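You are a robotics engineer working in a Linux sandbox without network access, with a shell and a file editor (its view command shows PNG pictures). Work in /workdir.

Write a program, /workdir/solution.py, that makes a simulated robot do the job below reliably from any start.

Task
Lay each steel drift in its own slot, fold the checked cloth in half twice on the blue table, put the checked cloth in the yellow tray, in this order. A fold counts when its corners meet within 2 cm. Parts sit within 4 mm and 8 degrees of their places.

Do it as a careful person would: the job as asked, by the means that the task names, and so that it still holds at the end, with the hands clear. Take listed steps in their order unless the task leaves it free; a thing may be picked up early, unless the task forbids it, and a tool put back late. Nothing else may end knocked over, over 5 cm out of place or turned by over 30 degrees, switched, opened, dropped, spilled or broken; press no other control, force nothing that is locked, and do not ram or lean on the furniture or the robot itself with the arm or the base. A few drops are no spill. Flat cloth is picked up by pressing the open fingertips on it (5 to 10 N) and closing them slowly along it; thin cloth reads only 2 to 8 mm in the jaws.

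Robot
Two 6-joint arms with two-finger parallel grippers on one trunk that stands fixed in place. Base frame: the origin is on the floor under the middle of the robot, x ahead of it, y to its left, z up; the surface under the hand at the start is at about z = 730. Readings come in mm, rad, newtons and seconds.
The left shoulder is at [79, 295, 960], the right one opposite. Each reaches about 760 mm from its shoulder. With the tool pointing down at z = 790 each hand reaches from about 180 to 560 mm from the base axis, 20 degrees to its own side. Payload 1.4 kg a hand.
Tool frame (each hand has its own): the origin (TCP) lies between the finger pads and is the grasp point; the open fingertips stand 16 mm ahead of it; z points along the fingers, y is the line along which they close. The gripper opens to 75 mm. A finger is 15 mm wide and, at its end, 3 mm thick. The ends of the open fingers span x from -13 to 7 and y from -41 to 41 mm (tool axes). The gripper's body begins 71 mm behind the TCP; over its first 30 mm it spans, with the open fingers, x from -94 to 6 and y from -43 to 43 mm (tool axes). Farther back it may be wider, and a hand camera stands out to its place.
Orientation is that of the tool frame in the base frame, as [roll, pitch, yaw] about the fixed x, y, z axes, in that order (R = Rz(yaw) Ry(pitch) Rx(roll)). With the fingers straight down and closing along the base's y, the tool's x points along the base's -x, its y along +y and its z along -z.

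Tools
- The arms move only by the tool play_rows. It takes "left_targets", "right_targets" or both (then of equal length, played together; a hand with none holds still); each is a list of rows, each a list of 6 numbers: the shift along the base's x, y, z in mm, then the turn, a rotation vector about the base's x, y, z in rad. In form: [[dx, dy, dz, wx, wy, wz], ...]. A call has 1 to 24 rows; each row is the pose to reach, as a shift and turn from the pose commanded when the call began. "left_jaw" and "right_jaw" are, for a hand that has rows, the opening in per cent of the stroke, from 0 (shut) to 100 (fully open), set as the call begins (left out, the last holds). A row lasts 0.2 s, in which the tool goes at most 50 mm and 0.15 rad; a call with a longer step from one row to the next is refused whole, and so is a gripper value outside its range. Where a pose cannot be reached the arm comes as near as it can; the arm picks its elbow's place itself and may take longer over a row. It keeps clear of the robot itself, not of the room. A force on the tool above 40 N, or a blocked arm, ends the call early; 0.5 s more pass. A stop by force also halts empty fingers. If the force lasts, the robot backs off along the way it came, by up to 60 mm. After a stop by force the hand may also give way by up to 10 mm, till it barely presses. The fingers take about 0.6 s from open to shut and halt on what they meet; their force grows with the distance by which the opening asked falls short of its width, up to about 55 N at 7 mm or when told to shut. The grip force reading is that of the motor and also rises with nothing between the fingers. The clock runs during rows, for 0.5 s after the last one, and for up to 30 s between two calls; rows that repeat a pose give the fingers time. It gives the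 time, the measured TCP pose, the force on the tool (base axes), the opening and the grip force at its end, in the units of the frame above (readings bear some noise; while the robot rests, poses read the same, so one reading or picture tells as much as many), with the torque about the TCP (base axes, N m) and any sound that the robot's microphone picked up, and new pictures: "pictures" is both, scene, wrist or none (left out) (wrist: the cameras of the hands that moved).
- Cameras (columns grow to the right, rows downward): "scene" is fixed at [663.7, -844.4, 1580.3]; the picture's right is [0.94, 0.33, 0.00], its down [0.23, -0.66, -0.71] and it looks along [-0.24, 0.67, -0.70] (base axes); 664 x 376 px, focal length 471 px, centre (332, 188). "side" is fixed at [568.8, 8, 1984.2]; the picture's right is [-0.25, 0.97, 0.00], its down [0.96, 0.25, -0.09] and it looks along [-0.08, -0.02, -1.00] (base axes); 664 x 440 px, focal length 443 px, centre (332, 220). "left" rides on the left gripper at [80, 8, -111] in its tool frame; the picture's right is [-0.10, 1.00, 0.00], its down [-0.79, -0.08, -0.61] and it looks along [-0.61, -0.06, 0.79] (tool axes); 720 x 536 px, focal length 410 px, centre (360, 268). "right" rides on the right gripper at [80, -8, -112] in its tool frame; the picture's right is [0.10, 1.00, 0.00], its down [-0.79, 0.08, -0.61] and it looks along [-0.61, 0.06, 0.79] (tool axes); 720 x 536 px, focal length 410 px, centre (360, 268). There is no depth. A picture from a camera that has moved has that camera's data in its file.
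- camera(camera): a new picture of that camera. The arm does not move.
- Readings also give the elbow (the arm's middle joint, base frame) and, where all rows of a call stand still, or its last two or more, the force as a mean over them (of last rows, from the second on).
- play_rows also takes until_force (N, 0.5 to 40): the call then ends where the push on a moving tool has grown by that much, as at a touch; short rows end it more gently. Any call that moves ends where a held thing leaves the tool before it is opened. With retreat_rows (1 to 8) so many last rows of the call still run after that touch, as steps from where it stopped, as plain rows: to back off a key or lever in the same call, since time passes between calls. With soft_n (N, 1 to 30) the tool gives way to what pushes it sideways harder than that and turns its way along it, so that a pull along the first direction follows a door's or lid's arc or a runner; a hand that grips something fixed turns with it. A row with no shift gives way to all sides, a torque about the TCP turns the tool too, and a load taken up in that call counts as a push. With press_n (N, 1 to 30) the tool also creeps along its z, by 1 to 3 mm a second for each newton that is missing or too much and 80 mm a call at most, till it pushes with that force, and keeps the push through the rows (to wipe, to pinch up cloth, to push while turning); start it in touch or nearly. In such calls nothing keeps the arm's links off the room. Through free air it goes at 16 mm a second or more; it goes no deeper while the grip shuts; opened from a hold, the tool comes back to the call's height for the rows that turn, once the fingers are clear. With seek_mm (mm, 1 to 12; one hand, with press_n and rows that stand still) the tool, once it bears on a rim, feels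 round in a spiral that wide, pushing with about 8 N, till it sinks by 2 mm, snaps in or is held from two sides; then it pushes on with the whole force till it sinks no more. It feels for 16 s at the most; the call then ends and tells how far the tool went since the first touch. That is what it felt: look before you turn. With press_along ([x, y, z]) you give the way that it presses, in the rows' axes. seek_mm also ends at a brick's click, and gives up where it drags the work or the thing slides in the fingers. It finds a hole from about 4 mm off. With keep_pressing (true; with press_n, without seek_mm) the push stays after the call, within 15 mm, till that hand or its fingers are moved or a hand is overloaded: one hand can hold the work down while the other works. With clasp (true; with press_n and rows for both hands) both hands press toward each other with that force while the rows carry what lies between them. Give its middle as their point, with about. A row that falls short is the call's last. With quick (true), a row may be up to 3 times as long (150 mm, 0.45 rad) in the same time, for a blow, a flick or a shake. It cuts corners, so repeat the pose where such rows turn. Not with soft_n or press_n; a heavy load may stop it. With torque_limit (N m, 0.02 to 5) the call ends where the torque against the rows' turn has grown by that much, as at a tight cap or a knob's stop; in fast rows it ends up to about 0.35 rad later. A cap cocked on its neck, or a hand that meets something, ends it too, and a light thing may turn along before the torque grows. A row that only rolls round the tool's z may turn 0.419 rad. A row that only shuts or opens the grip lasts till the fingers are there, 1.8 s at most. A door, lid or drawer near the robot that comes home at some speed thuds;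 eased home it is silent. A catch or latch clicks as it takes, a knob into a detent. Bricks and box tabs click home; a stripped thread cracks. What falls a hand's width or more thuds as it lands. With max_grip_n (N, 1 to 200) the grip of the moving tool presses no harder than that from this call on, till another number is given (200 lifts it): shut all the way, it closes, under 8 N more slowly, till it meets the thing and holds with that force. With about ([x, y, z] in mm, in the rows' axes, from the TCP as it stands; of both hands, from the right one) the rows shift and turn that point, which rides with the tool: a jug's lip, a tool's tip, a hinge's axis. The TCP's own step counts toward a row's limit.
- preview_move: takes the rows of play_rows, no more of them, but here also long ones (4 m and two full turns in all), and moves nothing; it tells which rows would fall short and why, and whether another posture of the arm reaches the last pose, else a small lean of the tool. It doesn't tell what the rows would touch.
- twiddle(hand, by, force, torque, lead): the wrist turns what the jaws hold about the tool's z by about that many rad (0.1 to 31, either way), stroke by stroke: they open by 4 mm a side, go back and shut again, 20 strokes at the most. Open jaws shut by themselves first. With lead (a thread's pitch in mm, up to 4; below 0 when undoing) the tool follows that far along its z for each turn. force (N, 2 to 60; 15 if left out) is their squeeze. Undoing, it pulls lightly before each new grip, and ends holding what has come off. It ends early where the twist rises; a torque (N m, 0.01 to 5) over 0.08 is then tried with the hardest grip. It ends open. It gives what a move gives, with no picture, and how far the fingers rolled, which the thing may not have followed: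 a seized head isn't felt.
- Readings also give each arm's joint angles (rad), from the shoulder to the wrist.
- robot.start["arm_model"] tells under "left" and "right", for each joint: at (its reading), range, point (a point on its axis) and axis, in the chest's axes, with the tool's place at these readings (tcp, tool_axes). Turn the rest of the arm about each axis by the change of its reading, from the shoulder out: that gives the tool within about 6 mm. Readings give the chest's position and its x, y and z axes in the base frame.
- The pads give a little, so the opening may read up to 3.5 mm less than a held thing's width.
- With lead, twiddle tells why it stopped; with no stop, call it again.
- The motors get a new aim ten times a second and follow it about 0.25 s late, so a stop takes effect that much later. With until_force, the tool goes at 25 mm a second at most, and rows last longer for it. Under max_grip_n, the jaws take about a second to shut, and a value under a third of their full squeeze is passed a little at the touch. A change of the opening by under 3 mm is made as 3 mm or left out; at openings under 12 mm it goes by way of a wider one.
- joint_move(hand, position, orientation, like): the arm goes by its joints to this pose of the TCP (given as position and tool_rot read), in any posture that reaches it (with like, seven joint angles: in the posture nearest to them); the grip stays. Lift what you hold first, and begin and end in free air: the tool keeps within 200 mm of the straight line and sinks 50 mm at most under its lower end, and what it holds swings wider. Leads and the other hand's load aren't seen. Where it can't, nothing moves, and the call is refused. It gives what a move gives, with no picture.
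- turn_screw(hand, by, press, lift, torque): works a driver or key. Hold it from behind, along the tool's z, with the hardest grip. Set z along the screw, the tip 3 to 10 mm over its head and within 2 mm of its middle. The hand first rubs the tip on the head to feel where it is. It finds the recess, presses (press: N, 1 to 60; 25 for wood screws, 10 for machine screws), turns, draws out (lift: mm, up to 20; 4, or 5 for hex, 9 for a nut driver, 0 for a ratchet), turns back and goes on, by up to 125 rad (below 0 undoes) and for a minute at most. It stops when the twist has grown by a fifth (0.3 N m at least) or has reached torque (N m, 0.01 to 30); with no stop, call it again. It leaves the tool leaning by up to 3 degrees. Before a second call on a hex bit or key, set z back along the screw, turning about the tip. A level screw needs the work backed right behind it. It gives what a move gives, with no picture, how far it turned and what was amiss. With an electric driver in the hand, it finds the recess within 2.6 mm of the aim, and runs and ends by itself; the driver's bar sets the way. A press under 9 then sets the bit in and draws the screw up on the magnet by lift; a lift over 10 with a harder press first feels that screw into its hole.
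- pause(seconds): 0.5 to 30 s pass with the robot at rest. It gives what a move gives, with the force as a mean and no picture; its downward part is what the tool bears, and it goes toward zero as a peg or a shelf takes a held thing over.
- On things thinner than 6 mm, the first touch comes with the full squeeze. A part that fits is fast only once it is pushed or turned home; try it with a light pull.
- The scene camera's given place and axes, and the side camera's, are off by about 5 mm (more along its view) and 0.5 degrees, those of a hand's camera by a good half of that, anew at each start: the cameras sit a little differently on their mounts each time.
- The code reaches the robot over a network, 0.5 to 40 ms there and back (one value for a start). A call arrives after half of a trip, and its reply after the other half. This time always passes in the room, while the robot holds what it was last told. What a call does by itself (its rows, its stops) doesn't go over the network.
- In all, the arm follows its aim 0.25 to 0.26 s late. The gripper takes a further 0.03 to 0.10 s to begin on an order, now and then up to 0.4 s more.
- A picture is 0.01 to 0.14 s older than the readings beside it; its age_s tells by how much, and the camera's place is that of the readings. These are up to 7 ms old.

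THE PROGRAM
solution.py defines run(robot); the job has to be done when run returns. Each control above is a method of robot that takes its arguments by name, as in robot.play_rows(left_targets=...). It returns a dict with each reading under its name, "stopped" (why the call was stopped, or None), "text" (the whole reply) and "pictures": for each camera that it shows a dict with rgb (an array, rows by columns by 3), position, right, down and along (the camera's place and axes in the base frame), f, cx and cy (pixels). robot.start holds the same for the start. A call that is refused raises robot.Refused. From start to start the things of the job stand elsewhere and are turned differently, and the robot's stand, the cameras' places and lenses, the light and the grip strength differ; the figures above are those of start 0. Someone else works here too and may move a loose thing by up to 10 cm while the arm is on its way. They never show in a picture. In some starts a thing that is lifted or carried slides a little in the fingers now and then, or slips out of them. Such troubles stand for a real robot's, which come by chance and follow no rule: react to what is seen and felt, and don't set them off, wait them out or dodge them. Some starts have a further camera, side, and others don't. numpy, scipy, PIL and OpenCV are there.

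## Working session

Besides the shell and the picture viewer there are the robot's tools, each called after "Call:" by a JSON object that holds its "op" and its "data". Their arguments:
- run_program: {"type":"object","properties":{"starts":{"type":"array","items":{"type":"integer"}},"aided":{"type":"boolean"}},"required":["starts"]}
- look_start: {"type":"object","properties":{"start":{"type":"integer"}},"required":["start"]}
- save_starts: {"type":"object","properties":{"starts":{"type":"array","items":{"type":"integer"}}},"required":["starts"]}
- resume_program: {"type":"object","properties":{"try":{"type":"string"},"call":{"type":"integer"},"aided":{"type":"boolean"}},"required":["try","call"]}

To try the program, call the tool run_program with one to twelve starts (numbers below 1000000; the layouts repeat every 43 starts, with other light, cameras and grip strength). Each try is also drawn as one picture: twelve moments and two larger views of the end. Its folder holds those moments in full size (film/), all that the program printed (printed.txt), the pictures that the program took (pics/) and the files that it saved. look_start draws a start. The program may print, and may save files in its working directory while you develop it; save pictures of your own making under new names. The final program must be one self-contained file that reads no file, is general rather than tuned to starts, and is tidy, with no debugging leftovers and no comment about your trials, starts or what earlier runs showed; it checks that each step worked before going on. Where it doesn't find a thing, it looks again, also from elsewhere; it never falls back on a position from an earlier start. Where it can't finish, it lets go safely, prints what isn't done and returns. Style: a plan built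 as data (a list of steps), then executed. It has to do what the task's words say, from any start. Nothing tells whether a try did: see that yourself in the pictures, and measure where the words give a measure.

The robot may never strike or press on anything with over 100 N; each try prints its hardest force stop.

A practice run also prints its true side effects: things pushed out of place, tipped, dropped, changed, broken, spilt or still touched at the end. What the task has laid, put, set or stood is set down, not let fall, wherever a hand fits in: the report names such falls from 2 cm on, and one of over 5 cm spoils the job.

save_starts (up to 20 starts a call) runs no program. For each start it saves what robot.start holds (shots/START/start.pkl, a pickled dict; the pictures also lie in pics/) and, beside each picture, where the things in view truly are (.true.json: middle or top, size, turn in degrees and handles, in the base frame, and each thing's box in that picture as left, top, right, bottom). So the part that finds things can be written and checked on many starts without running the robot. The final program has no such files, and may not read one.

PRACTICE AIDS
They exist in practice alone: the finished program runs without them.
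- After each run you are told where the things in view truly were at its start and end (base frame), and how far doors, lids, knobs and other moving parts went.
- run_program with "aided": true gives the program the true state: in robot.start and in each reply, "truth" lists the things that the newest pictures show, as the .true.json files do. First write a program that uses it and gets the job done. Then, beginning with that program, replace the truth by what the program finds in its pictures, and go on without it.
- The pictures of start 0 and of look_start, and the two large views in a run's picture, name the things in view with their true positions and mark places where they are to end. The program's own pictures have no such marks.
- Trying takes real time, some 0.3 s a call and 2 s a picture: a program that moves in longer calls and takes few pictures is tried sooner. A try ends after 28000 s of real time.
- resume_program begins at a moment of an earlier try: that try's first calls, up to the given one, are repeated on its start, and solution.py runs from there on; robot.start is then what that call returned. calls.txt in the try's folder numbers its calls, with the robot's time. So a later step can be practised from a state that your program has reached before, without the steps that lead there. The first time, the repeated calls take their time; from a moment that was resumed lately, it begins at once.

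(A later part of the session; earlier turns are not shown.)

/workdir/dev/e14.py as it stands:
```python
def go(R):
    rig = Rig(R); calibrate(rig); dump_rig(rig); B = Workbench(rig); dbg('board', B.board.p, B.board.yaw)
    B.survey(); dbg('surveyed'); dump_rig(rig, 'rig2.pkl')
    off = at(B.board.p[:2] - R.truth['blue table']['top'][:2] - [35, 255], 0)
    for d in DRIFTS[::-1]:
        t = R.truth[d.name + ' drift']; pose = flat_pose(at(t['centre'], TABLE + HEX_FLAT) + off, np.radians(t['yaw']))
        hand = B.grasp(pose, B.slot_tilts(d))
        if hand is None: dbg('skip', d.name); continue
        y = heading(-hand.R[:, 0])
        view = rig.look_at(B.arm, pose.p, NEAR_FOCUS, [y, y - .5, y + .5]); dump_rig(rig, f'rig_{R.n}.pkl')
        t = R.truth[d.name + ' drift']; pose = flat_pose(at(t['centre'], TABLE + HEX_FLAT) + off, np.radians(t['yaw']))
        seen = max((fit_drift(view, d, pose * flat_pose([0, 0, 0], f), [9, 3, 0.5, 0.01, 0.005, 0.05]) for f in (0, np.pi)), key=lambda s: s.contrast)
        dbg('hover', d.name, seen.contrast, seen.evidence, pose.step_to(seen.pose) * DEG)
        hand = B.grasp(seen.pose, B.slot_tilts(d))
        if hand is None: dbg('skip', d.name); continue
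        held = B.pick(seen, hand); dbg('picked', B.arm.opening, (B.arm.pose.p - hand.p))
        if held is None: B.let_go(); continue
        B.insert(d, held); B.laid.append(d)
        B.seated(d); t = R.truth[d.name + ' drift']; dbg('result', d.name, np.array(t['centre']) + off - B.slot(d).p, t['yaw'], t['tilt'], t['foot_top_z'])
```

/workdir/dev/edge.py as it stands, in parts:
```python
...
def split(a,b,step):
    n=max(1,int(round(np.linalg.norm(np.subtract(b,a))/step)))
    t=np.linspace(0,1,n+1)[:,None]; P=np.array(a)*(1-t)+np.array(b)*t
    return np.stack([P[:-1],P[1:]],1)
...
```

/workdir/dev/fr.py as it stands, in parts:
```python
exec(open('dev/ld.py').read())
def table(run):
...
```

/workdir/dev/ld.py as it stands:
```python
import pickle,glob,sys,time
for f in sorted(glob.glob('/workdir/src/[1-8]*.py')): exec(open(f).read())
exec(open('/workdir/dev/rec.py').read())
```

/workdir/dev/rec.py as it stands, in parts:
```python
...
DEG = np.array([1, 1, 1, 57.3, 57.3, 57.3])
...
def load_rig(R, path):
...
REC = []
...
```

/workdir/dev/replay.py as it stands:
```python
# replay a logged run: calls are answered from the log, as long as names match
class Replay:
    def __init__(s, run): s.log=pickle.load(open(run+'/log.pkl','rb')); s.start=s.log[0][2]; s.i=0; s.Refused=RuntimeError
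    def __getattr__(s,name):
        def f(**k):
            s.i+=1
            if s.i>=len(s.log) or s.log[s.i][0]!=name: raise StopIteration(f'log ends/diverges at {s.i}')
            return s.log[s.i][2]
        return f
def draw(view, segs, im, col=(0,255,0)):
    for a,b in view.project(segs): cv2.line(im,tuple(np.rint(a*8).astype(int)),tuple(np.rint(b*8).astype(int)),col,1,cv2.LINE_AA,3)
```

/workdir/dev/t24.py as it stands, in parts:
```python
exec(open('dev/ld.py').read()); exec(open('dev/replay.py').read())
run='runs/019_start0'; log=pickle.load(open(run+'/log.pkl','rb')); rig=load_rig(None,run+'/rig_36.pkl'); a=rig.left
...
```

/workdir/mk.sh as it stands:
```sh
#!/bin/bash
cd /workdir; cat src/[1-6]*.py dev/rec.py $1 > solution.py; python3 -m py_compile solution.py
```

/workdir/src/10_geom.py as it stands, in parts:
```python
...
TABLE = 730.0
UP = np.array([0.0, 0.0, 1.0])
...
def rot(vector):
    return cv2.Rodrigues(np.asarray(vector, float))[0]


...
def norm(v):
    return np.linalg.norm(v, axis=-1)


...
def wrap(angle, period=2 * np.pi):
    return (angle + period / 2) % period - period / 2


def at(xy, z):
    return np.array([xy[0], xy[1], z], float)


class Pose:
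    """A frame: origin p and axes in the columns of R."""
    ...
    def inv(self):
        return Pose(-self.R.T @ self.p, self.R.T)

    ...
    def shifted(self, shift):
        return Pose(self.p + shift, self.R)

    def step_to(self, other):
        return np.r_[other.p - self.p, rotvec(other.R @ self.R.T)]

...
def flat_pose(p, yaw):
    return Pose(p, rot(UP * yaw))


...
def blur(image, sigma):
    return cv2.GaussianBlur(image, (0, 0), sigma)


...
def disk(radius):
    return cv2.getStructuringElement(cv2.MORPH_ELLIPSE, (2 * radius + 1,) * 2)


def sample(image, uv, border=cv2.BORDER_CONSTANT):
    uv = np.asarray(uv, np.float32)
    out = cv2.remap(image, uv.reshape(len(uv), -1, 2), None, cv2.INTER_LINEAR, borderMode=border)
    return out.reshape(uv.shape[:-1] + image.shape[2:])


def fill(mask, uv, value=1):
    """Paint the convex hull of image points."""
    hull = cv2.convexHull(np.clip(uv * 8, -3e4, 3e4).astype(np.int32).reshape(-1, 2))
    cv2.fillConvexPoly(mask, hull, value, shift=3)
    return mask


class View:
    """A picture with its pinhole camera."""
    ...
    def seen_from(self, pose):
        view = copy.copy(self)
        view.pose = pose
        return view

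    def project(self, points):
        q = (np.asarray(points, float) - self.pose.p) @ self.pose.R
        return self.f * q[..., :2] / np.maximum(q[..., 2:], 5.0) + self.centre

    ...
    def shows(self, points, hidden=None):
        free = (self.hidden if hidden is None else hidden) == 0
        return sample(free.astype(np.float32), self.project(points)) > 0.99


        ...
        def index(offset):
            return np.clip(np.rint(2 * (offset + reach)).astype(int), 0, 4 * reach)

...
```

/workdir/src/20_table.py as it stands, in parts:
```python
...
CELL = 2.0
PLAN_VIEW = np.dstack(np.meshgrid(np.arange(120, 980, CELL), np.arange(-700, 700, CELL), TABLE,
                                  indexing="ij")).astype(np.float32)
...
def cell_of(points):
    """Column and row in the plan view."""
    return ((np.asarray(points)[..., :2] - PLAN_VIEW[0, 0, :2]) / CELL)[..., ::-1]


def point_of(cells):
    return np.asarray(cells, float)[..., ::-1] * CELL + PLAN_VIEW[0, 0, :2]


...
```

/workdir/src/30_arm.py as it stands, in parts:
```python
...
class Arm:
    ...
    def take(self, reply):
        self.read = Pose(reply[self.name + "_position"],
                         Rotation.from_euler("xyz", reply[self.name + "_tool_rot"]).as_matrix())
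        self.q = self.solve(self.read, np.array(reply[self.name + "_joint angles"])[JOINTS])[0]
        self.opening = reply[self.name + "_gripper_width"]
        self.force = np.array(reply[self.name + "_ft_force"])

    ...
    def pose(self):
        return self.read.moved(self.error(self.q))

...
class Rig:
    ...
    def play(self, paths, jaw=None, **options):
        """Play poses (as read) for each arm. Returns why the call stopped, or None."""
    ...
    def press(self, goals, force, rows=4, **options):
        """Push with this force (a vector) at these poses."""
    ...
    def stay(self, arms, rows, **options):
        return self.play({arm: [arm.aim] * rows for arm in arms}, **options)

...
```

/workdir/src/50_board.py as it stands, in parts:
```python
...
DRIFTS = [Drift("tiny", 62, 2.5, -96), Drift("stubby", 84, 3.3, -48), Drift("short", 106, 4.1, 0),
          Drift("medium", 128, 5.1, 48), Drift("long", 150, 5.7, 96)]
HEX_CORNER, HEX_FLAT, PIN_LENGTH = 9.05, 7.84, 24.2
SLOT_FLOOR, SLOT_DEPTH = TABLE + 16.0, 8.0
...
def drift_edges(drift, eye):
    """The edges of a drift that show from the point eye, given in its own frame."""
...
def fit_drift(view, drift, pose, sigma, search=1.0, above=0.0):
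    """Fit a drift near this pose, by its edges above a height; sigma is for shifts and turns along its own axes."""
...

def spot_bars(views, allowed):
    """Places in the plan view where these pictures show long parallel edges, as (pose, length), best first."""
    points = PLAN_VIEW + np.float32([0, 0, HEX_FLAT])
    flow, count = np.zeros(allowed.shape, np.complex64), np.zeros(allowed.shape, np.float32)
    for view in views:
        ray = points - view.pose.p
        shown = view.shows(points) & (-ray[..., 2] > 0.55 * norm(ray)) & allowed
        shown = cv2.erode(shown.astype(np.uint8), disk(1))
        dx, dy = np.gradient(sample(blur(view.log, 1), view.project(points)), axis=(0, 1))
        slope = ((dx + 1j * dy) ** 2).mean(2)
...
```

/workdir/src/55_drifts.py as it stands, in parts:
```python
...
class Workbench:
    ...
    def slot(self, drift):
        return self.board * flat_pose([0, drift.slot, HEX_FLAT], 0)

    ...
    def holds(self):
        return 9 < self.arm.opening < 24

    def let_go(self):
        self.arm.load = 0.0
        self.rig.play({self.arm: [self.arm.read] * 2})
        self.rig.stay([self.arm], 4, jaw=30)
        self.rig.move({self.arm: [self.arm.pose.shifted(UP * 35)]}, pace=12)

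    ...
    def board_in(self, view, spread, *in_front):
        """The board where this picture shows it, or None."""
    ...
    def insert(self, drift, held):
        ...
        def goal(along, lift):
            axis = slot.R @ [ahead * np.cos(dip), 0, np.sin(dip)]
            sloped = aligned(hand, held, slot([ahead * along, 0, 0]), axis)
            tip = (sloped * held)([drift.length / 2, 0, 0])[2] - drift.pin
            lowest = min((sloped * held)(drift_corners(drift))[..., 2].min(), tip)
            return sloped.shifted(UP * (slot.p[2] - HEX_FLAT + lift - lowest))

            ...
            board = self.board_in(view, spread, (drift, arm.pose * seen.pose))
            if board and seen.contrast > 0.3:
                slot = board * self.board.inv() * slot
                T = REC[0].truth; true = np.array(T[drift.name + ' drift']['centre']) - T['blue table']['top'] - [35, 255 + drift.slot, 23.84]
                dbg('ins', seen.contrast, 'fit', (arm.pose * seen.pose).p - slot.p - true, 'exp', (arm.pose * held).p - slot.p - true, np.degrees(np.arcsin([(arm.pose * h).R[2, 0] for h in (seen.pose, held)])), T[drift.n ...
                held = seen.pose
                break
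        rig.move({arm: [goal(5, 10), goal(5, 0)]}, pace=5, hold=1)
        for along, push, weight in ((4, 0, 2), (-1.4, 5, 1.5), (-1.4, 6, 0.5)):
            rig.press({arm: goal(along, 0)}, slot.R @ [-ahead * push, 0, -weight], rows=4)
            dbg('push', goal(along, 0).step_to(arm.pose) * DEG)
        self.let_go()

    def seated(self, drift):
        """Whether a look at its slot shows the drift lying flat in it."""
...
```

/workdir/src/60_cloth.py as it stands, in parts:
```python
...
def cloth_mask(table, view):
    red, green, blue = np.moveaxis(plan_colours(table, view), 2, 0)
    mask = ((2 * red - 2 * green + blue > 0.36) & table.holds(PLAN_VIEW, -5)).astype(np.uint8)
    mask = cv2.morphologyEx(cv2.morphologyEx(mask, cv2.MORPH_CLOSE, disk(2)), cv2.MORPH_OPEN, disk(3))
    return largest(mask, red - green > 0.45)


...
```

Call:
{"op": "run_program", "data": {"starts": [15,37,12,27], "aided": true}}

```text
start 15: the program ran to its end; ended at 210 s after 131 calls; force stops 0; side effects: none; picture: runs/022_start15/film.png
truly, at the start (base frame, mm): long drift middle [309.0, 207.0, 738.0], turned -90.0 degrees; medium drift middle [432.0, 151.0, 738.0], turned 84.0 degrees; short drift middle [485.0, 90.0, 738.0], turned -90.0 degrees; stubby drift middle [552.0, 370.0, 738.0], turned -169.0 degrees; tiny drift middle [386.0, 50.0, 738.0], turned -167.0 degrees; checked cloth middle [574.0, -138.0, 731.0], its own corners [[404.0, 4.0, 731.0], [435.0, -310.0, 731.0], [747.0, -280.0, 731.0], [718.0, 34.0, 731.0]], 100% lying open; blue table top [595.0, -65.0, 730.0], turned -90.0 degrees; yellow tray top [439.0, -448.0, 734.0], turned -93.0 degrees; yellow tray middle [439.0, -448.0, 745.0], turned -93.0 degrees
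truly, at the end (base frame, mm): long drift middle [629.0, 285.0, 754.0], turned 0.0 degrees; medium drift middle [629.0, 238.0, 754.0], turned 0.0 degrees; short drift middle [629.0, 191.0, 754.0], turned 0.0 degrees; stubby drift middle [630.0, 142.0, 754.0], turned 179.0 degrees; tiny drift middle [633.0, 93.0, 755.0], turned -180.0 degrees; checked cloth middle [574.0, -138.0, 731.0], its own corners [[404.0, 4.0, 731.0], [435.0, -310.0, 731.0], [747.0, -280.0, 731.0], [718.0, 34.0, 731.0]], 100% lying open; blue table top [595.0, -65.0, 730.0], turned -90.0 degrees; yellow tray top [439.0, -448.0, 734.0], turned -93.0 degrees; yellow tray middle [439.0, -448.0, 745.0], turned -93.0 degrees
truly, parts that move: door turns from 0 (shut) to 100 (open) degrees: 0 at the start, 0 to 0 on the way, 0 at the end

start 37: the program ran to its end; ended at 186 s after 115 calls; force stops 0; side effects: none; picture: runs/022_start37/film.png
truly, at the start (base frame, mm): long drift middle [307.0, 204.0, 738.0], turned -99.0 degrees; medium drift middle [254.0, 330.0, 738.0], turned -92.0 degrees; short drift middle [357.0, 181.0, 738.0], turned -93.0 degrees; stubby drift middle [358.0, 428.0, 738.0], turned 146.0 degrees; tiny drift middle [397.0, 316.0, 738.0], turned -91.0 degrees; checked cloth middle [402.0, -37.0, 731.0], its own corners [[225.0, 96.0, 731.0], [272.0, -216.0, 731.0], [583.0, -170.0, 731.0], [536.0, 142.0, 731.0]], 100% lying open; blue table top [495.0, 35.0, 730.0], turned -90.0 degrees; yellow tray top [476.0, -342.0, 734.0], turned -84.0 degrees
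truly, at the end (base frame, mm): long drift middle [529.0, 386.0, 754.0], turned 0.0 degrees; medium drift middle [281.0, 333.0, 738.0], turned -86.0 degrees; short drift middle [529.0, 290.0, 754.0], turned -1.0 degrees; stubby drift middle [529.0, 242.0, 754.0], turned 180.0 degrees; tiny drift middle [393.0, 315.0, 738.0], turned -92.0 degrees; checked cloth middle [402.0, -37.0, 731.0], its own corners [[225.0, 96.0, 731.0], [272.0, -216.0, 731.0], [583.0, -170.0, 731.0], [536.0, 142.0, 731.0]], 100% lying open; blue table top [495.0, 35.0, 730.0], turned -90.0 degrees; yellow tray top [476.0, -342.0, 734.0], turned -84.0 degrees; yellow tray middle [476.0, -342.0, 745.0], turned -84.0 degrees
  STOP 63 stopped in row 4 (left hand): the held thing left the tool; the commanded pose is now the measured one
  STOP 112 stopped in row 4 (left hand): the held thing left the tool; the commanded pose is now the measured one

start 12: the program ran to its end; ended at 200 s after 122 calls; force stops 0; side effects: none; picture: runs/022_start12/film.png
truly, at the start (base frame, mm): long drift middle [437.0, 168.0, 738.0], turned -92.0 degrees; medium drift middle [354.0, 342.0, 738.0], turned -85.0 degrees; short drift middle [444.0, 367.0, 738.0], turned -108.0 degrees; stubby drift middle [500.0, 348.0, 738.0], turned 96.0 degrees; tiny drift middle [512.0, 120.0, 738.0], turned -132.0 degrees; checked cloth middle [602.0, -88.0, 731.0], its own corners [[433.0, 55.0, 731.0], [459.0, -252.0, 731.0], [774.0, -231.0, 731.0], [747.0, 83.0, 731.0]], 100% lying open; blue table top [595.0, -15.0, 730.0], turned -90.0 degrees; yellow tray top [562.0, -370.0, 734.0], turned -92.0 degrees; yellow tray middle [562.0, -370.0, 745.0], turned -92.0 degrees
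truly, at the end (base frame, mm): long drift middle [629.0, 335.0, 754.0], turned 0.0 degrees; medium drift middle [629.0, 288.0, 754.0], turned -179.0 degrees; short drift middle [458.0, 362.0, 738.0], turned -99.0 degrees; stubby drift middle [629.0, 192.0, 754.0], turned 0.0 degrees; tiny drift middle [629.0, 145.0, 754.0], turned 0.0 degrees; checked cloth middle [602.0, -88.0, 731.0], its own corners [[433.0, 55.0, 731.0], [459.0, -252.0, 731.0], [774.0, -231.0, 731.0], [747.0, 83.0, 731.0]], 100% lying open; blue table top [595.0, -15.0, 730.0], turned -90.0 degrees; yellow tray top [562.0, -370.0, 734.0], turned -92.0 degrees; yellow tray middle [562.0, -370.0, 745.0], turned -92.0 degrees
truly, parts that move: door turns from 0 (shut) to 100 (open) degrees: 0 at the start, 0 to 0 on the way, 0 at the end
  STOP 79 stopped in row 4 (left hand): the held thing left the tool; the commanded pose is now the measured one

start 27: the program ran to its end; ended at 213 s after 133 calls; force stops 0; side effects: none; picture: runs/022_start27/film.png
truly, at the start (base frame, mm): long drift middle [310.0, 280.0, 738.0], turned -90.0 degrees; medium drift middle [254.0, 292.0, 738.0], turned -103.0 degrees; short drift middle [398.0, 389.0, 738.0], turned -84.0 degrees; stubby drift middle [393.0, 242.0, 738.0], turned -107.0 degrees; tiny drift middle [330.0, 140.0, 738.0], turned -30.0 degrees; checked cloth middle [435.0, -35.0, 731.0], its own corners [[262.0, 103.0, 731.0], [300.0, -210.0, 731.0], [612.0, -173.0, 731.0], [575.0, 141.0, 731.0]], 100% lying open; blue table top [495.0, 35.0, 730.0], turned -90.0 degrees; yellow tray top [396.0, -344.0, 734.0], turned -92.0 degrees; yellow tray middle [396.0, -344.0, 745.0], turned -92.0 degrees
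truly, at the end (base frame, mm): long drift middle [529.0, 385.0, 754.0], turned 0.0 degrees; medium drift middle [529.0, 338.0, 754.0], turned 0.0 degrees; short drift middle [529.0, 289.0, 754.0], turned 0.0 degrees; stubby drift middle [529.0, 243.0, 754.0], turned 0.0 degrees; tiny drift middle [529.0, 194.0, 754.0], turned 0.0 degrees; checked cloth middle [435.0, -35.0, 731.0], its own corners [[262.0, 103.0, 731.0], [300.0, -210.0, 731.0], [612.0, -173.0, 731.0], [575.0, 141.0, 731.0]], 100% lying open; blue table top [495.0, 35.0, 730.0], turned -90.0 degrees; yellow tray top [396.0, -344.0, 734.0], turned -92.0 degrees; yellow tray middle [396.0, -344.0, 745.0], turned -92.0 degrees
```

```bash
cd /workdir; f(){ sed 's/  */ /g;s/\[ /[/g' | cut -c1-150; }; cat runs/022_*/dbg.txt | grep ' ins ' | f; tail -8 runs/022_start15/dbg.txt | f;  cat runs/022_*/dbg.txt | grep seated | f | cut -d' ' -f3- | paste - - ; python3 - <<'E'
import pickle,numpy as np
for run,r in (('022_start37',range(58,64)),('022_start37',range(108,113)),('022_start12',range(75,80))):
    log=pickle.load(open(f'runs/{run}/log.pkl','rb'))
    for i in r: o=log[i][2]; print(i,o['left_position'],o['left_tool_rot'],o['left_gripper_width'],o['left_finger_force'],o['left_ft_force'])
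E
```

```text
44 ins 0.6 fit [-0.2 0. 1. ] exp [0. -0.1 1.2] [5.7 5.9] 6 [-7.4 0. 11.9]
63 ins 0.57 fit [-0.7 0.7 -0.4] exp [0.2 0.7 -0.9] [-6.2 -6.6] 7 [3.2 -0. 10. ]
93 ins 0.64 fit [-1.2 0.7 0.5] exp [-0.7 0.6 -0.7] [8. 8.7] 9 [-6.3 -0. 12.2]
113 ins 0.72 fit [-2.3 0.1 1. ] exp [1.1 -0. 0.9] [9.8 10.2] 10 [-6.8 0. 11.8]
43 ins 0.69 fit [-1.1 0.5 0.9] exp [-0.9 0.3 1.2] [5.1 5.4] 5 [-6.4 0. 12.1]
63 ins 0.58 fit [-0.6 0.9 1.1] exp [0.5 0.7 1. ] [5.5 5.9] 6 [-5.7 -0. 12.2]
82 ins 0.57 fit [-1. 0.2 0.9] exp [1.3 0.1 1.3] [6.8 7. ] 7 [-8. 0. 12.6]
102 ins 0.58 fit [-2.9 0.6 1.3] exp [-0.3 0.4 0.6] [-7.1 -8.4] 8 [0.7 0. 10. ]
122 ins 0.62 fit [-2.3 0.2 1.3] exp [-0.5 0.2 0.8] [-10.7 -10.7] 11 [1.9 -0. 9.6]
45 ins 0.65 fit [-0.9 0.2 0.8] exp [-1.8 0.1 2.4] [5.3 5.5] 7 [-6.4 0. 9.9]
65 ins 0.63 fit [-0.5 0.1 0.6] exp [0.7 -0. 2.2] [4.6 6.2] 5 [-5.4 0. 10. ]
85 ins 0.67 fit [-1.1 0.8 0.7] exp [-0.5 0.7 1.2] [6.8 7.2] 7 [-6.6 0. 10.2]
105 ins 0.69 fit [-1. 0.9 1.1] exp [1. 0.7 2.1] [8. 8.3] 8 [-6.1 0. 9.2]
124 ins 0.64 fit [-2.1 -0.1 1.6] exp [-0.4 -0.2 1.8] [10.1 11. ] 11 [-6.9 -0. 9.3]
45 ins 0.65 fit [-0.5 0.2 0.3] exp [-0.7 0.1 0.3] [5.6 5.6] 6 [-6.6 0. 11.1]
77 ins 0.67 fit [-0.8 -0.1 0.3] exp [-0.3 -0.1 0.8] [7.3 7.3] 8 [-6.4 0. 10.4]
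95 ins 0.7 fit [-0.3 0.4 -0.6] exp [-0.5 0.6 0.4] [-8.6 -8.4] 8 [3.2 0. 8.3]
122 board_in 0.83 [-1.3 -2.1 0.3 -0.2 -0.2 -0.3]
122 ins 0.62 fit [-2.3 0.2 1.3] exp [-0.5 0.2 0.8] [-10.7 -10.7] 11 [1.9 -0. 9.6]
124 push [0.2 -0.4 3. 0.1 -0.2 -0.1]
125 push [-0.1 -3.1 1.7 0.3 -0.2 -0.5]
126 push [-2.2 -3.8 1.3 0.3 0. -0.5]
131 board_in 0.84 [-0.1 -0.1 -0.7 -0. -0. -0. ]
131 seated 0.6 92.38 [1.4 -1. 1. ] [1.1 0.8]
131 result tiny [3.6 -1. 1.2] -180.0 13 [741.0, 770.0]
0.7 251.36 [-3.7 -0.7 2.7] [4.5 1. ]	0.67 204.53 [-2.4 0.1 1.2] [0.4 2. ]
0.76 147.3 [-2.6 0.4 1.3] [1.4 1.2]	0.76 122.85 [-1.9 0.9 1. ] [0.7 1.4]
0.69 242.36 [-3.8 -0.7 2.6] [4.3 0.8]	0.69 206.99 [-4. -0.4 2.6] [4.1 1.2]
0.74 171.99 [-2.9 0.9 1.4] [2. 0.9]	0.65 115.02 [-1.7 0.2 1. ] [1.1 0.9]
0.6 92.38 [1.4 -1. 1. ] [1.1 0.8]	0.73 292.91 [-2.5 -0.7 2. ] [3.6 0.4]
0.76 246.22 [-1.7 -0.3 2.2] [2. 2.4]	0.77 206.46 [-2.6 -0.5 2. ] [2.9 1.2]
0.75 154.79 [-1.6 0.9 0.7] [0.4 1.1]	0.7 103.32 [-1.4 -0.1 0.3] [-0. 0.6]
0.74 286.43 [-2.8 0.5 2.5] [4.6 0.5]	0.79 210.26 [-2. -0.3 1.5] [1.9 1.2]
0.76 154.55 [-1.6 0.5 0.8] [2. -0.4]	
58 [250.1, 337.4, 768.1] [3.122, 0.279, 1.567] 39.8 0.0 [-0.4, -0.5, 0.2]
59 [256.0, 338.7, 771.9] [3.107, 0.279, 1.555] 39.8 0.0 [-0.1, -1.2, -0.9]
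60 [250.3, 338.3, 748.1] [3.115, 0.283, 1.564] 39.8 0.1 [-0.4, -0.1, 4.4]
61 [250.2, 338.0, 748.1] [3.117, 0.283, 1.564] 39.8 0.0 [-1.1, -1.0, 4.0]
62 [252.1, 338.1, 747.9] [3.114, 0.281, 1.56] 17.1 56.1 [-0.3, 0.0, 2.2]
63 [256.7, 338.7, 793.0] [3.1, 0.274, 1.564] 0.0 43.4 [0.8, 0.8, -0.6]
108 [395.9, 324.8, 769.3] [3.114, 0.201, 1.594] 39.5 0.0 [0.3, 0.2, -0.4]
109 [396.0, 324.4, 747.7] [3.115, 0.204, 1.592] 39.5 0.0 [0.1, 0.7, 0.7]
110 [395.5, 324.8, 747.0] [3.115, 0.204, 1.593] 39.5 0.1 [-0.7, -0.8, 1.7]
111 [395.3, 324.4, 747.0] [3.115, 0.204, 1.592] 16.8 56.3 [-0.5, -0.1, 2.1]
112 [398.1, 324.7, 792.4] [3.112, 0.197, 1.595] 0.0 42.8 [1.7, 0.6, -1.3]
75 [444.1, 371.2, 767.9] [-3.124, 0.298, -1.876] 39.9 0.1 [0.2, -0.4, 0.0]
76 [443.9, 371.5, 748.3] [-3.124, 0.3, -1.876] 39.9 0.5 [-0.8, 0.0, 3.9]
77 [444.0, 371.0, 748.2] [-3.124, 0.3, -1.878] 39.9 0.1 [-0.5, -0.3, 4.3]
78 [444.2, 370.9, 747.7] [-3.124, 0.298, -1.878] 16.8 60.3 [-1.0, 0.3, 3.9]
79 [447.7, 371.5, 791.8] [-3.108, 0.307, -1.867] 0.0 45.7 [-0.4, 0.0, -0.6]
```

```bash
cd /workdir; sed -i 's/HEX_CORNER, HEX_FLAT, PIN_LENGTH = 9.05, 7.84, 24.2/HEX_CORNER, HEX_FLAT, PIN_LENGTH = 9.24, 8.0, 24.2/' src/50_board.py
cat > dev/ds.py <<'E'
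# data sets from drift runs
exec(open('dev/ld.py').read()); exec(open('dev/replay.py').read())
def dbg(*a): pass
def load(run):
    log=pickle.load(open(run+'/log.pkl','rb')); L=[l.replace('[',' ').replace(']',' ').split() for l in open(run+'/dbg.txt')]
    b=[l for l in L if l[1]=='board'][0]; board=flat_pose([float(b[2]),float(b[3]),SLOT_FLOOR],float(b[5]))
    tab=[t for t in log[0][2]['truth'] if t['name']=='blue table'][0]; off=at(board.p[:2]-tab['top'][:2]-[35,255],0)
    def view(i):
        fs=sorted((int(f.split('_')[-1][:-4]),f) for f in glob.glob(run+'/rig_*.pkl')); f=[f for n,f in fs if n>=i]
        rig=load_rig(None,run+'/rig2.pkl' if i<=int([l for l in L if l[1]=='surveyed'][0][0]) else f[0] if f else fs[-1][1]); a=rig.left; a.take(log[i][2]); return rig,a.view(log[i][2]['pictures']['left'])
    def truth(i):
        T={}
        for n,k,o in log[:i+1]:
            for t in o.get('truth') or []:
                if 'drift' in t['name']: T[t['name'].split()[0]]=(flat_pose(np.array(t['centre'])+off,np.radians(t['yaw'])),t['tilt'])
        return T
    return log,L,board,view,truth
D={d.name:d for d in DRIFTS}
E
cat > dev/t27.py <<'E'
exec(open('dev/ds.py').read())
ims=[]
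for run in sorted(glob.glob('runs/02[12]_*')):
    log,L,board,view,truth=load(run); laid=[]; o=[]
    for l in L:
        if l[1]!='result': continue
        i=int(l[0]); d=D[l[2]]; rig,v=view(i); B=object.__new__(Workbench); B.board=board; B.laid=laid
        tp,tt=truth(i)[d.name]
        if tp.p[2]<750: continue
        b=B.board_in(v,1.5,(d,B.slot(d))); slot=b*board.inv()*B.slot(d); laid.append(d)
        S=[fit_drift(v,d,slot*flat_pose([0,0,abs(r)/3],t)*Pose([0,0,0],rot([0,r/d.length,0])),[2.5,1,.7,.05,3/d.length,.02],above=slot.p[2]-3) for t in(0,np.pi) for r in(0,-9,9)]
        s=max(S,key=lambda s:s.evidence); e=slot.inv()(s.pose([[-d.length/2,0,0],[d.length/2,0,0]]))
        o.append(f"{d.name[:3]} t{tt} c{s.contrast:.2f} x{e[:,0].mean():.1f} z{e[0,2]:.1f},{e[1,2]:.1f}")
        if d.name in('long','tiny') and len(ims)<6:
            im=cv2.resize(v.rgb[:,:,::-1],None,fx=1,fy=1).copy(); draw(v,s.pose(drift_edges(d,s.pose.inv()(v.pose.p))),im); c=v.project(slot.p).astype(int); ims.append(cv2.resize(im[10:310,c[0]-60:c[0]+60],None,fx=2.2,fy=2.2))
    print(run[5:],' | '.join(o))
cv2.imwrite('dev/m1.png',np.hstack(ims))
E
python3 dev/t27.py
```

```text
021_start15 lon t0 c0.69 x-0.4 z-0.0,-0.4 | med t0 c0.70 x-1.5 z-0.3,-0.4 | sho t0 c0.73 x-1.5 z-0.2,-0.1 | stu t0 c0.67 x-1.7 z-0.1,-0.3 | tin t12 c0.69 x-1.4 z8.0,-3.1
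021_start21 lon t0 c0.58 x-4.4 z4.1,5.7 | sho t0 c0.70 x-0.9 z-0.9,0.9 | stu t0 c0.71 x-0.1 z0.4,-0.4
021_start33 lon t0 c0.64 x-2.2 z-0.3,1.0 | med t0 c0.72 x-3.7 z3.4,0.6 | sho t0 c0.76 x-1.6 z-0.1,-0.1 | stu t0 c0.73 x-2.1 z0.4,0.3 | tin t0 c0.66 x-1.7 z-0.0,-0.3
022_start12 lon t0 c0.69 x-3.3 z3.4,0.5 | med t0 c0.66 x-1.8 z-0.6,0.7 | stu t0 c0.76 x-1.9 z0.3,0.3 | tin t0 c0.76 x-1.2 z-0.5,0.4
022_start15 lon t0 c0.69 x-3.6 z3.6,0.5 | med t0 c0.71 x-2.4 z1.3,0.0 | sho t0 c0.74 x-1.6 z-0.1,-0.1 | stu t0 c0.67 x-0.9 z0.4,-0.1 | tin t13 c0.72 x0.4 z8.6,-2.9
022_start27 lon t0 c0.73 x-2.6 z3.4,0.0 | med t0 c0.77 x-1.2 z0.2,1.1 | sho t0 c0.77 x-1.8 z0.7,0.2 | stu t0 c0.74 x-1.1 z-0.9,0.3 | tin t0 c0.64 x-5.0 z5.9,2.0
022_start37 lon t0 c0.74 x-2.0 z1.9,-0.3 | sho t0 c0.78 x-1.2 z-0.2,0.3 | stu t0 c0.71 x-3.8 z1.7,4.4
```

View /workdir/dev/m1.png

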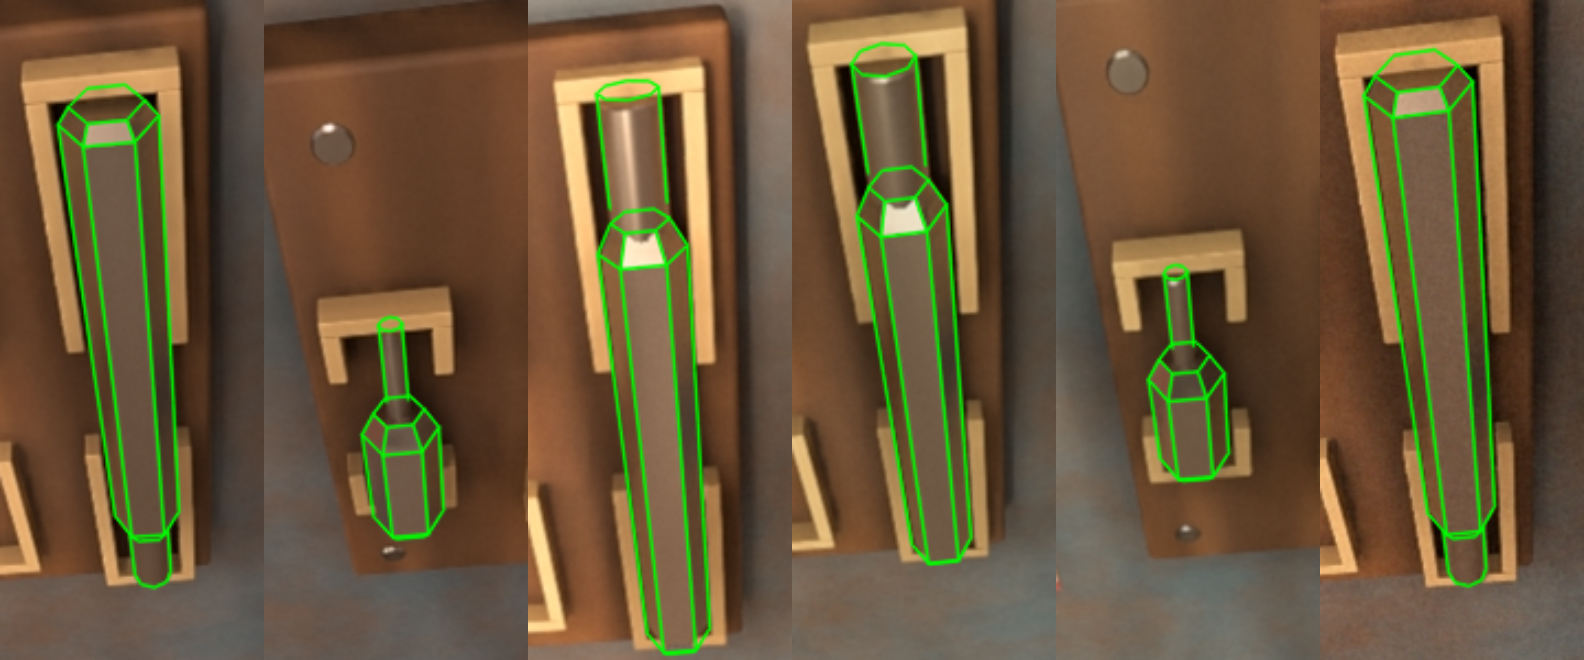

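```bash
cd /workdir; cat >> src/50_board.py <<'E'


def resting_poses(drift):
    """How a drift can lie at its slot: flat, with its butt up on a bracket, or with its pin up on one."""
    half, poses = drift.length / 2, []
    for pivot, slope, shift in ((0, 0, 0), (half - 30, 7 / (drift.length - 30), -3),
                                (-half, -drift.pin / drift.length, 3)):
        pivot = np.array([pivot, 0, -HEX_FLAT])
        poses.append(Pose(pivot + [shift, 0, 0], rot([0, slope, 0])) * Pose(-pivot, np.eye(3)))
    return poses
E
cat > dev/t27.py <<'E'
exec(open('dev/ds.py').read())
for run in sorted(glob.glob('runs/02[012]_*')):
    log,L,board,view,truth=load(run); laid=[]; o=[]
    for l in L:
        if l[1]!='result': continue
        i=int(l[0]); d=D[l[2]]; rig,v=view(i); B=object.__new__(Workbench); B.board=board; B.laid=laid
        tp,tt=truth(i)[d.name]
        if tp.p[2]<750: continue
        b=B.board_in(v,1.5,(d,B.slot(d))); slot=b*board.inv()*B.slot(d); laid.append(d)
        t=0 if abs(tp.yaw)<1 else np.pi; sl=slot*flat_pose([0,0,0],t)
        S=[fit_drift(v,d,sl*p,[2.5,1,.02,.002,.0002,.015],above=slot.p[2]-1) for p in resting_poses(d)]
        o.append(f"{d.name[:3]}{'*' if tt else ' '}"+' '.join(f"{s.contrast*100:.0f}/{s.evidence:.0f}/{sl.inv()(s.pose.p)[0]:.0f}" for s in S))
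    print(run[5:8],' | '.join(o))
E
python3 dev/t27.py
```

```text
020 lon*60/243/-6 72/238/-6 55/247/-3 | sho*57/151/3 55/137/2 56/157/5 | tin*48/43/-2 50/52/1 54/67/7
020 lon*56/231/6 46/208/-3 71/260/6 | med 72/220/1 58/174/-4 60/198/1 | sho*52/151/2 58/149/1 71/184/7 | stu*53/95/4 46/72/2 49/89/7 | tin*40/42/-0 51/50/-5 43/45/2
020 lon 67/231/0 52/196/-0 65/232/2 | med 73/220/-1 55/162/-1 70/220/1 | sho*45/84/-3 46/77/-1 43/75/10 | stu*45/86/-5 53/86/-6 48/83/4 | tin*49/48/7 48/49/1 51/56/7
021 lon 69/244/-0 54/200/-5 54/204/-0 | med 69/205/-2 65/176/-2 56/181/-1 | sho 73/171/-2 66/143/-2 67/173/-1 | stu 70/119/2 46/57/0 62/112/5 | tin*59/90/0 66/68/-2 60/93/2
021 lon 64/210/2 51/191/2 60/231/4 | sho 73/179/-1 68/148/-1 69/173/-1 | stu 70/124/0 58/87/-1 66/121/2
021 lon 64/221/2 51/184/1 58/213/5 | med 72/230/-2 67/197/-2 61/211/-1 | sho 76/197/-2 70/156/-2 66/177/-2 | stu 75/143/-2 65/102/-2 69/127/-3 | tin 70/95/2 49/38/-0 67/92/2
022 lon 70/246/-1 58/216/-6 53/210/-1 | med 69/198/1 57/153/1 64/195/5 | stu 75/143/-2 65/100/-2 69/132/-2 | tin 75/118/-2 61/62/-2 70/116/-2
022 lon 69/231/-2 54/201/-6 53/206/-1 | med 70/185/-2 65/177/-2 55/167/-1 | sho 74/172/-2 67/143/-2 65/166/-1 | stu 67/113/1 49/64/-1 61/109/4 | tin*58/91/-2 66/74/-3 60/95/0
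022 lon 74/289/-2 64/255/-4 64/258/-1 | med 76/217/-1 69/202/-2 69/215/-1 | sho 77/203/-2 68/153/-1 72/187/-1 | stu 72/148/-1 66/115/-1 69/141/-1 | tin 68/99/-2 60/67/-3 68/95/-2
022 lon 74/268/-1 62/235/-4 65/237/-1 | sho 78/210/-1 73/177/-1 73/194/-1 | stu 75/135/2 67/105/1 71/137/3
```

```bash
cd /workdir; python3 - <<'E'
s=open('src/55_drifts.py').read()
old=s[s.index("        for along, push, weight in"):s.index("        self.let_go()\n\n    def seated")]
new='''        aside = 0.0
        for along, push, weight in ((4, 0, 2), (-1.4, 4, 1.5), (-1.4, 5, 0.5), (-1.4, 4, 1.5)):
            rig.press({arm: goal(along, 0).shifted(-aside * slot.R[:, 1])}, slot.R @ [-ahead * push, 0, -weight], rows=3, pictures=PICS)
            aside += 0.8 * slot.inv()((arm.pose * held).p)[1]
            dbg('push', goal(along, 0).step_to(arm.pose) * DEG, REC[0].truth[drift.name + ' drift']['centre'], REC[0].truth[drift.name + ' drift']['tilt'])
'''
s=s.replace(old,new)
s=s.replace('''        self.rig.play({self.arm: [self.arm.read] * 2})
        self.rig.stay([self.arm], 4, jaw=30)
''','''        self.rig.play({self.arm: [self.arm.read] * 2}, pictures=PICS)
        self.rig.stay([self.arm], 4, jaw=30, pictures=PICS)
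''')
open('src/55_drifts.py','w').write(s)
E
(echo "PICS='wrist'"; sed 's/DRIFTS\[::-1\]/DRIFTS[:1]/; s/B.survey(); //' dev/e14.py) > dev/e15.py; ./mk.sh dev/e15.py
```

```text
(no output)
```

Call:
{"op": "run_program", "data": {"starts": [15], "aided": true}}

```text
start 15: the program ran to its end; ended at 73 s after 44 calls; force stops 0; side effects: none; picture: runs/023_start15/film.png
truly, at the start (base frame, mm): long drift middle [309.0, 207.0, 738.0], turned -90.0 degrees; medium drift middle [432.0, 151.0, 738.0], turned 84.0 degrees; short drift middle [485.0, 90.0, 738.0], turned -90.0 degrees; stubby drift middle [552.0, 370.0, 738.0], turned -169.0 degrees; tiny drift middle [386.0, 50.0, 738.0], turned -167.0 degrees; checked cloth middle [574.0, -138.0, 731.0], its own corners [[404.0, 4.0, 731.0], [435.0, -310.0, 731.0], [747.0, -280.0, 731.0], [718.0, 34.0, 731.0]], 100% lying open; blue table top [595.0, -65.0, 730.0], turned -90.0 degrees; yellow tray top [439.0, -448.0, 734.0], turned -93.0 degrees; yellow tray middle [439.0, -448.0, 745.0], turned -93.0 degrees
truly, at the end (base frame, mm): long drift middle [309.0, 207.0, 738.0], turned -90.0 degrees; medium drift middle [432.0, 151.0, 738.0], turned 84.0 degrees; short drift middle [485.0, 90.0, 738.0], turned -90.0 degrees; stubby drift middle [552.0, 370.0, 738.0], turned -169.0 degrees; tiny drift middle [629.0, 95.0, 754.0], turned -180.0 degrees; checked cloth middle [574.0, -138.0, 731.0], its own corners [[404.0, 4.0, 731.0], [435.0, -310.0, 731.0], [747.0, -280.0, 731.0], [718.0, 34.0, 731.0]], 100% lying open; blue table top [595.0, -65.0, 730.0], turned -90.0 degrees; yellow tray top [439.0, -448.0, 734.0], turned -93.0 degrees; yellow tray middle [439.0, -448.0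, 745.0], turned -93.0 degrees
truly, parts that move: door turns from 0 (shut) to 100 (open) degrees: 0 at the start, 0 to 0 on the way, 0 at the end
```

```bash
cd /workdir; f(){ sed 's/  */ /g;s/\[ /[/g' | cut -c1-150; }; tail -9 runs/023_start15/dbg.txt | f; python3 - <<'E'
import pickle,cv2,numpy as np
log=pickle.load(open(f'runs/023_start15/log.pkl','rb')); I=[i for i,(n,k,o) in enumerate(log) if 'left' in o['pictures']][-7:-1]
for i in I: print(i,[(t['centre'],t['tilt']) for t in log[i][2]['truth'] if 'tiny' in t['name']],log[i][2]['left_position'],log[i][2]['left_ft_force'])
cv2.imwrite('dev/m1.png',np.hstack([cv2.resize(log[i][2]['pictures']['left']['rgb'][130:310,300:430,::-1],None,fx=2,fy=2,interpolation=2) for i in I]))
E
```

```text
34 board_in 0.83 [-2. -0.8 -1.5 0.1 0.2 -0.4]
34 ins 0.58 fit [-0.4 -0.2 -0.7] exp [-1. -0.2 -0.2] [-10.7 -10.8] 10 [1.5 0. 9.7]
36 push [-4.1 -0.1 -1.4 0.1 0.8 -0.3] [631.0, 95.0, 754.0] 10
37 push [-2.6 -2.1 -1.1 -0.3 0.3 -0.5] [628.0, 95.0, 754.0] 11
38 push [-2.7 -2.2 -1.3 -0.2 0.4 -0.4] [628.0, 95.0, 754.0] 11
39 push [-2.7 -2. -1.4 -0.2 0.3 -0.4] [628.0, 95.0, 754.0] 11
44 board_in 0.84 [-0.6 -0.2 -0.6 0.1 -0. -0. ]
44 seated 0.66 98.76 [-1.9 0.9 -0.1] [-0. -0.2]
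44 result tiny [-0.3 1. 0. ] -180.0 0 [746.0, 762.0]
36 [([631.0, 95.0, 754.0], 10)] [627.8, 97.1, 760.1] [-3.8, 1.4, 1.8]
37 [([628.0, 95.0, 754.0], 11)] [624.0, 95.1, 760.3] [4.4, -0.1, 2.8]
38 [([628.0, 95.0, 754.0], 11)] [623.9, 95.0, 760.1] [2.4, -0.1, 3.0]
39 [([628.0, 95.0, 754.0], 11)] [623.9, 95.2, 760.0] [3.4, -0.2, 3.7]
40 [([628.0, 95.0, 754.0], 11)] [625.3, 95.5, 761.0] [0.4, 0.8, -0.2]
41 [([629.0, 95.0, 754.0], 0)] [625.2, 95.4, 760.9] [1.4, -1.1, -0.4]
```

View /workdir/dev/m1.png

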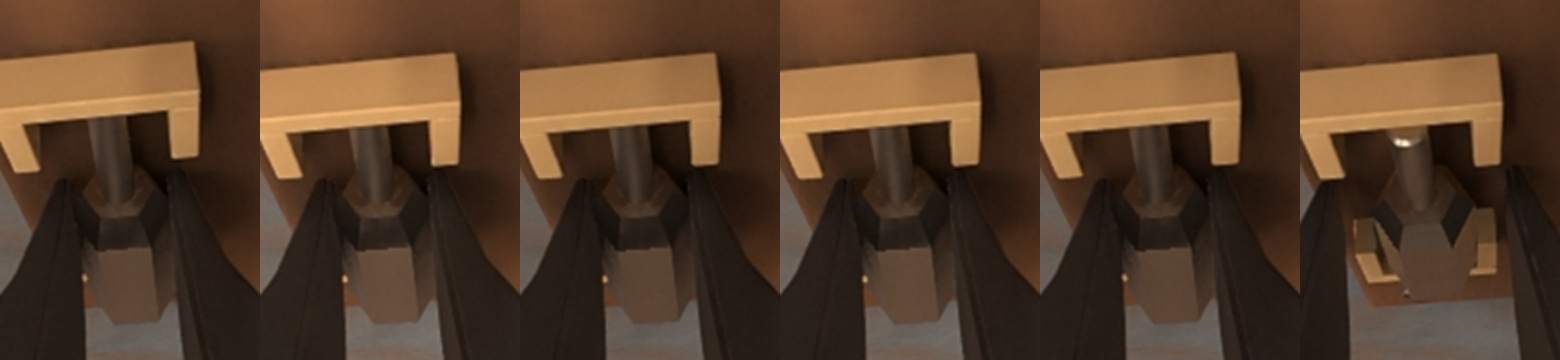

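```bash
cd /workdir; python3 - <<'E'
s=open('src/50_board.py').read()
old=s[s.index('def spot_bars'):s.index('def resting_poses')]
new='''def spot_bars(views, allowed, z, most):
    """Places in the plan view where these pictures show long parallel edges, as (pose, length), best first."""
    points = PLAN_VIEW + np.float32([0, 0, z - TABLE])
    flow, count = np.zeros(allowed.shape, np.complex64), np.zeros(allowed.shape, np.float32)
    for view in views:
        ray = points - view.pose.p
        shown = view.shows(points) & (-ray[..., 2] > 0.55 * norm(ray)) & allowed
        shown = cv2.erode(shown.astype(np.uint8), disk(1)) * (ray[..., 2] / norm(ray)) ** 4
        dx, dy = np.gradient(sample(blur(view.log, 1), view.project(points)), axis=(0, 1))
        slope = ((dx + 1j * dy) ** 2).mean(2)
        flow += shown * slope / (abs(slope) + 0.025 ** 2)
        count += shown
    if not count.any():
        return []
    cells = np.argwhere(count)[:, ::-1]
    middle, size = (cells.min(0) + cells.max(0)) / 2, int(norm(np.ptp(cells, axis=0))) + 2
    flow /= np.maximum(count, 1e-6)
    cost, bars = np.where(count, 0.2, 0.05), []
    while len(bars) < most:
        best = (8.0, None, None)
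        for yaw in np.radians(np.arange(0, 180, 5)):
            turn = rot(UP * -yaw)[:2, :2]
            back = np.c_[turn, middle - turn @ [size / 2, size / 2]]
            gain = cv2.warpAffine((-(flow * np.exp(-2j * yaw)).real - cost).astype(np.float32), back, (size, size),
                                  flags=cv2.WARP_INVERSE_MAP | cv2.INTER_LINEAR)
            for drift in DRIFTS:
                _, score, _, cell = cv2.minMaxLoc(cv2.boxFilter(gain, -1, (9, int(drift.length / CELL) | 1),
                                                                normalize=False))
                if score > best[0]:
                    best = (score, flat_pose(at(point_of(back @ [*cell, 1]), z), yaw), drift.length)
        if best[1] is None:
            break
        bars.append(best[1:])
        taken = (abs(best[1].inv()(points)[..., :2]) < [best[2] / 2 + 12, 18]).all(2)
        flow[taken], cost[taken] = 0, 0.6
    return bars


def identify(view, bar, length, drifts):
    """The drift, and its way round, that fits this bar best."""
    tries = [fit_drift(view, drift, bar * flat_pose([0, 0, 0], turn), [3 + abs(drift.length - length) / 4 + 4, 2.5, 0.3,
                                                                      0.01, 0.003, 0.04])
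             for drift in drifts if abs(drift.length - length) < 50 for turn in (0, np.pi)]
    return sorted(tries, key=lambda sighting: -sighting.contrast)


'''
s=s.replace(old,new); open('src/50_board.py','w').write(s)
E
cat > dev/t28.py <<'E'
exec(open('dev/ds.py').read())
for run in sys.argv[1:]:
    log,L,board,view,truth=load(run); n=int([l for l in L if l[1]=='surveyed'][0][0])
    I=[i for i in range(n-7,n+1) if 'left' in log[i][2]['pictures']]; V=[view(i)[1] for i in I]; rig=view(n)[0]; T=truth(n)
    sc=View([o for _,_,o in log[:n] if 'scene' in o['pictures']][-1]['pictures']['scene']).seen_from(rig.table.eye)
    allowed=rig.table.holds(PLAN_VIEW,6)&(cv2.dilate(cloth_mask(rig.table,sc).astype(np.uint8),disk(5))==0)
    box=board([[x,y,z] for x in(-87,87) for y in(-117,117) for z in(-16,1)])
    for v in V: fill(v.hidden,v.project(box))
    t0=time.time(); bars=spot_bars(V,allowed,738,7); t1=time.time(); o=[]
    for p,Ln in bars:
        nm=min(T,key=lambda n:norm(T[n][0].p-p.p)); e=p.inv()(T[nm][0].p)
        v=max(V,key=lambda v:v.shows(p([[x,y,0] for x in np.linspace(-Ln/2-12,Ln/2+12,5) for y in(-9,9)])).sum()-norm(v.pose.p-p.p)/100)
        r=identify(v,p,Ln,DRIFTS); b=max(r,key=lambda s:s.evidence); ok=lambda s:'+' if s.drift.name==nm and abs(wrap(s.pose.yaw-T[nm][0].yaw))<.1 and norm(s.pose.p-T[nm][0].p)<5 else '-'
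        o.append(f"{nm[:3] if abs(e[1])<9 and abs(e[0])<40 else 'xxx'}{Ln-D[nm].length:+d} c{ok(r[0])}{r[0].contrast*100:.0f},{r[1].contrast*100:.0f} e{ok(b)}{b.evidence:.0f}")
    print(run[9:],' | '.join(o),round(t1-t0,1),round(time.time()-t1,1))
E
python3 dev/t28.py runs/020_start0 runs/021_start* runs/022_start{12,27,37}
```

```text
start0 lon+0 c+63,58 e+255 | xxx+0 c-43,42 e-75 | sho+0 c+64,64 e+172 | stu+0 c+61,59 e+112 | xxx+66 c-71,69 e-59 | tin+0 c-40,38 e-8 | xxx+66 c-45,45 e-25 1.7 1.5
start15 med+0 c+63,62 e+206 | sho+0 c-64,64 e+157 | xxx+66 c-60,56 e-58 | stu+0 c+59,45 e+90 | xxx+0 c-46,46 e-51 | xxx-44 c-27,27 e--9 | xxx-22 c-58,55 e-187 1.6 1.5
start21 lon+0 c-42,42 e-110 | med+0 c+63,59 e+206 | sho+0 c+58,56 e+139 | stu+0 c-46,41 e-46 | xxx+0 c-27,26 e--21 | tin+0 c-40,32 e-15 | xxx+0 c-47,47 e-28 1.6 1.4
start33 lon+0 c-55,53 e+143 | med+0 c+62,49 e+189 | xxx-22 c+64,49 e+153 | stu+0 c+65,61 e+138 | xxx-22 c-23,22 e--29 | xxx+88 c-0,0 e-0 | xxx+44 c-52,44 e-39 1.9 1.6
start12 lon+0 c+59,57 e+185 | med+0 c-45,43 e-101 | xxx+0 c-44,42 e-50 | xxx+0 c-28,28 e-7 | xxx+66 c-66,61 e-58 | stu+0 c+62,42 e+110 | xxx-22 c-39,39 e-70 1.9 1.8
start27 xxx+0 c-47,46 e-117 | med+0 c+65,59 e+202 | xxx+0 c+65,49 e+152 | xxx+0 c-38,22 e-86 | xxx+44 c-65,0 e-60 | stu+0 c+62,56 e+119 | xxx+0 c-49,48 e-86 2.3 2.2
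start37 lon+0 c+66,62 e+246 | med+0 c+68,56 e+221 | sho+0 c+67,58 e+172 | stu+0 c-47,45 e-63 | xxx+66 c-67,60 e-39 | tin+0 c+63,43 e+88 | xxx+88 c-48,46 e-25 1.4 1.2
```

```bash
cd /workdir; cat > dev/t29.py <<'E'
exec(open('dev/ds.py').read()); rows=[]
for run in sys.argv[1:]:
    log,L,board,view,truth=load(run); n=int([l for l in L if l[1]=='surveyed'][0][0])
    I=[i for i in range(n-7,n+1) if 'left' in log[i][2]['pictures']]; V=[view(i)[1] for i in I]; rig=view(n)[0]; T=truth(n)
    sc=View([o for _,_,o in log[:n] if 'scene' in o['pictures']][-1]['pictures']['scene']).seen_from(rig.table.eye)
    allowed=rig.table.holds(PLAN_VIEW,6)&(cv2.dilate(cloth_mask(rig.table,sc).astype(np.uint8),disk(5))==0)
    box=board([[x,y,z] for x in(-87,87) for y in(-117,117) for z in(-16,1)])
    for v in V: fill(v.hidden,v.project(box))
    bars=spot_bars(V,allowed,738,7); P=PLAN_VIEW+np.float32([0,0,8]); ims=[]
    for v in V:
        im=(sample(v.rgb[:,:,::-1].copy(),v.project(P))*np.where(v.shows(P)&allowed,1,.45)[...,None]).astype(np.uint8)
        for p,Ln in bars: cv2.polylines(im,[cell_of(p([[-Ln/2,-12,0],[Ln/2,-12,0],[Ln/2,12,0],[-Ln/2,12,0]])).astype(np.int32)],1,(0,255,0))
        c=cell_of(board.p).astype(int); ims.append(cv2.resize(im[max(c[1]-185,0):,c[0]-130:c[0]+140][:240],None,fx=1.45,fy=1.45))
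    rows.append(np.hstack(ims))
cv2.imwrite('dev/m1.png',np.vstack(rows))
E
python3 dev/t29.py runs/022_start{12,27}
```

```text
(no output)
```

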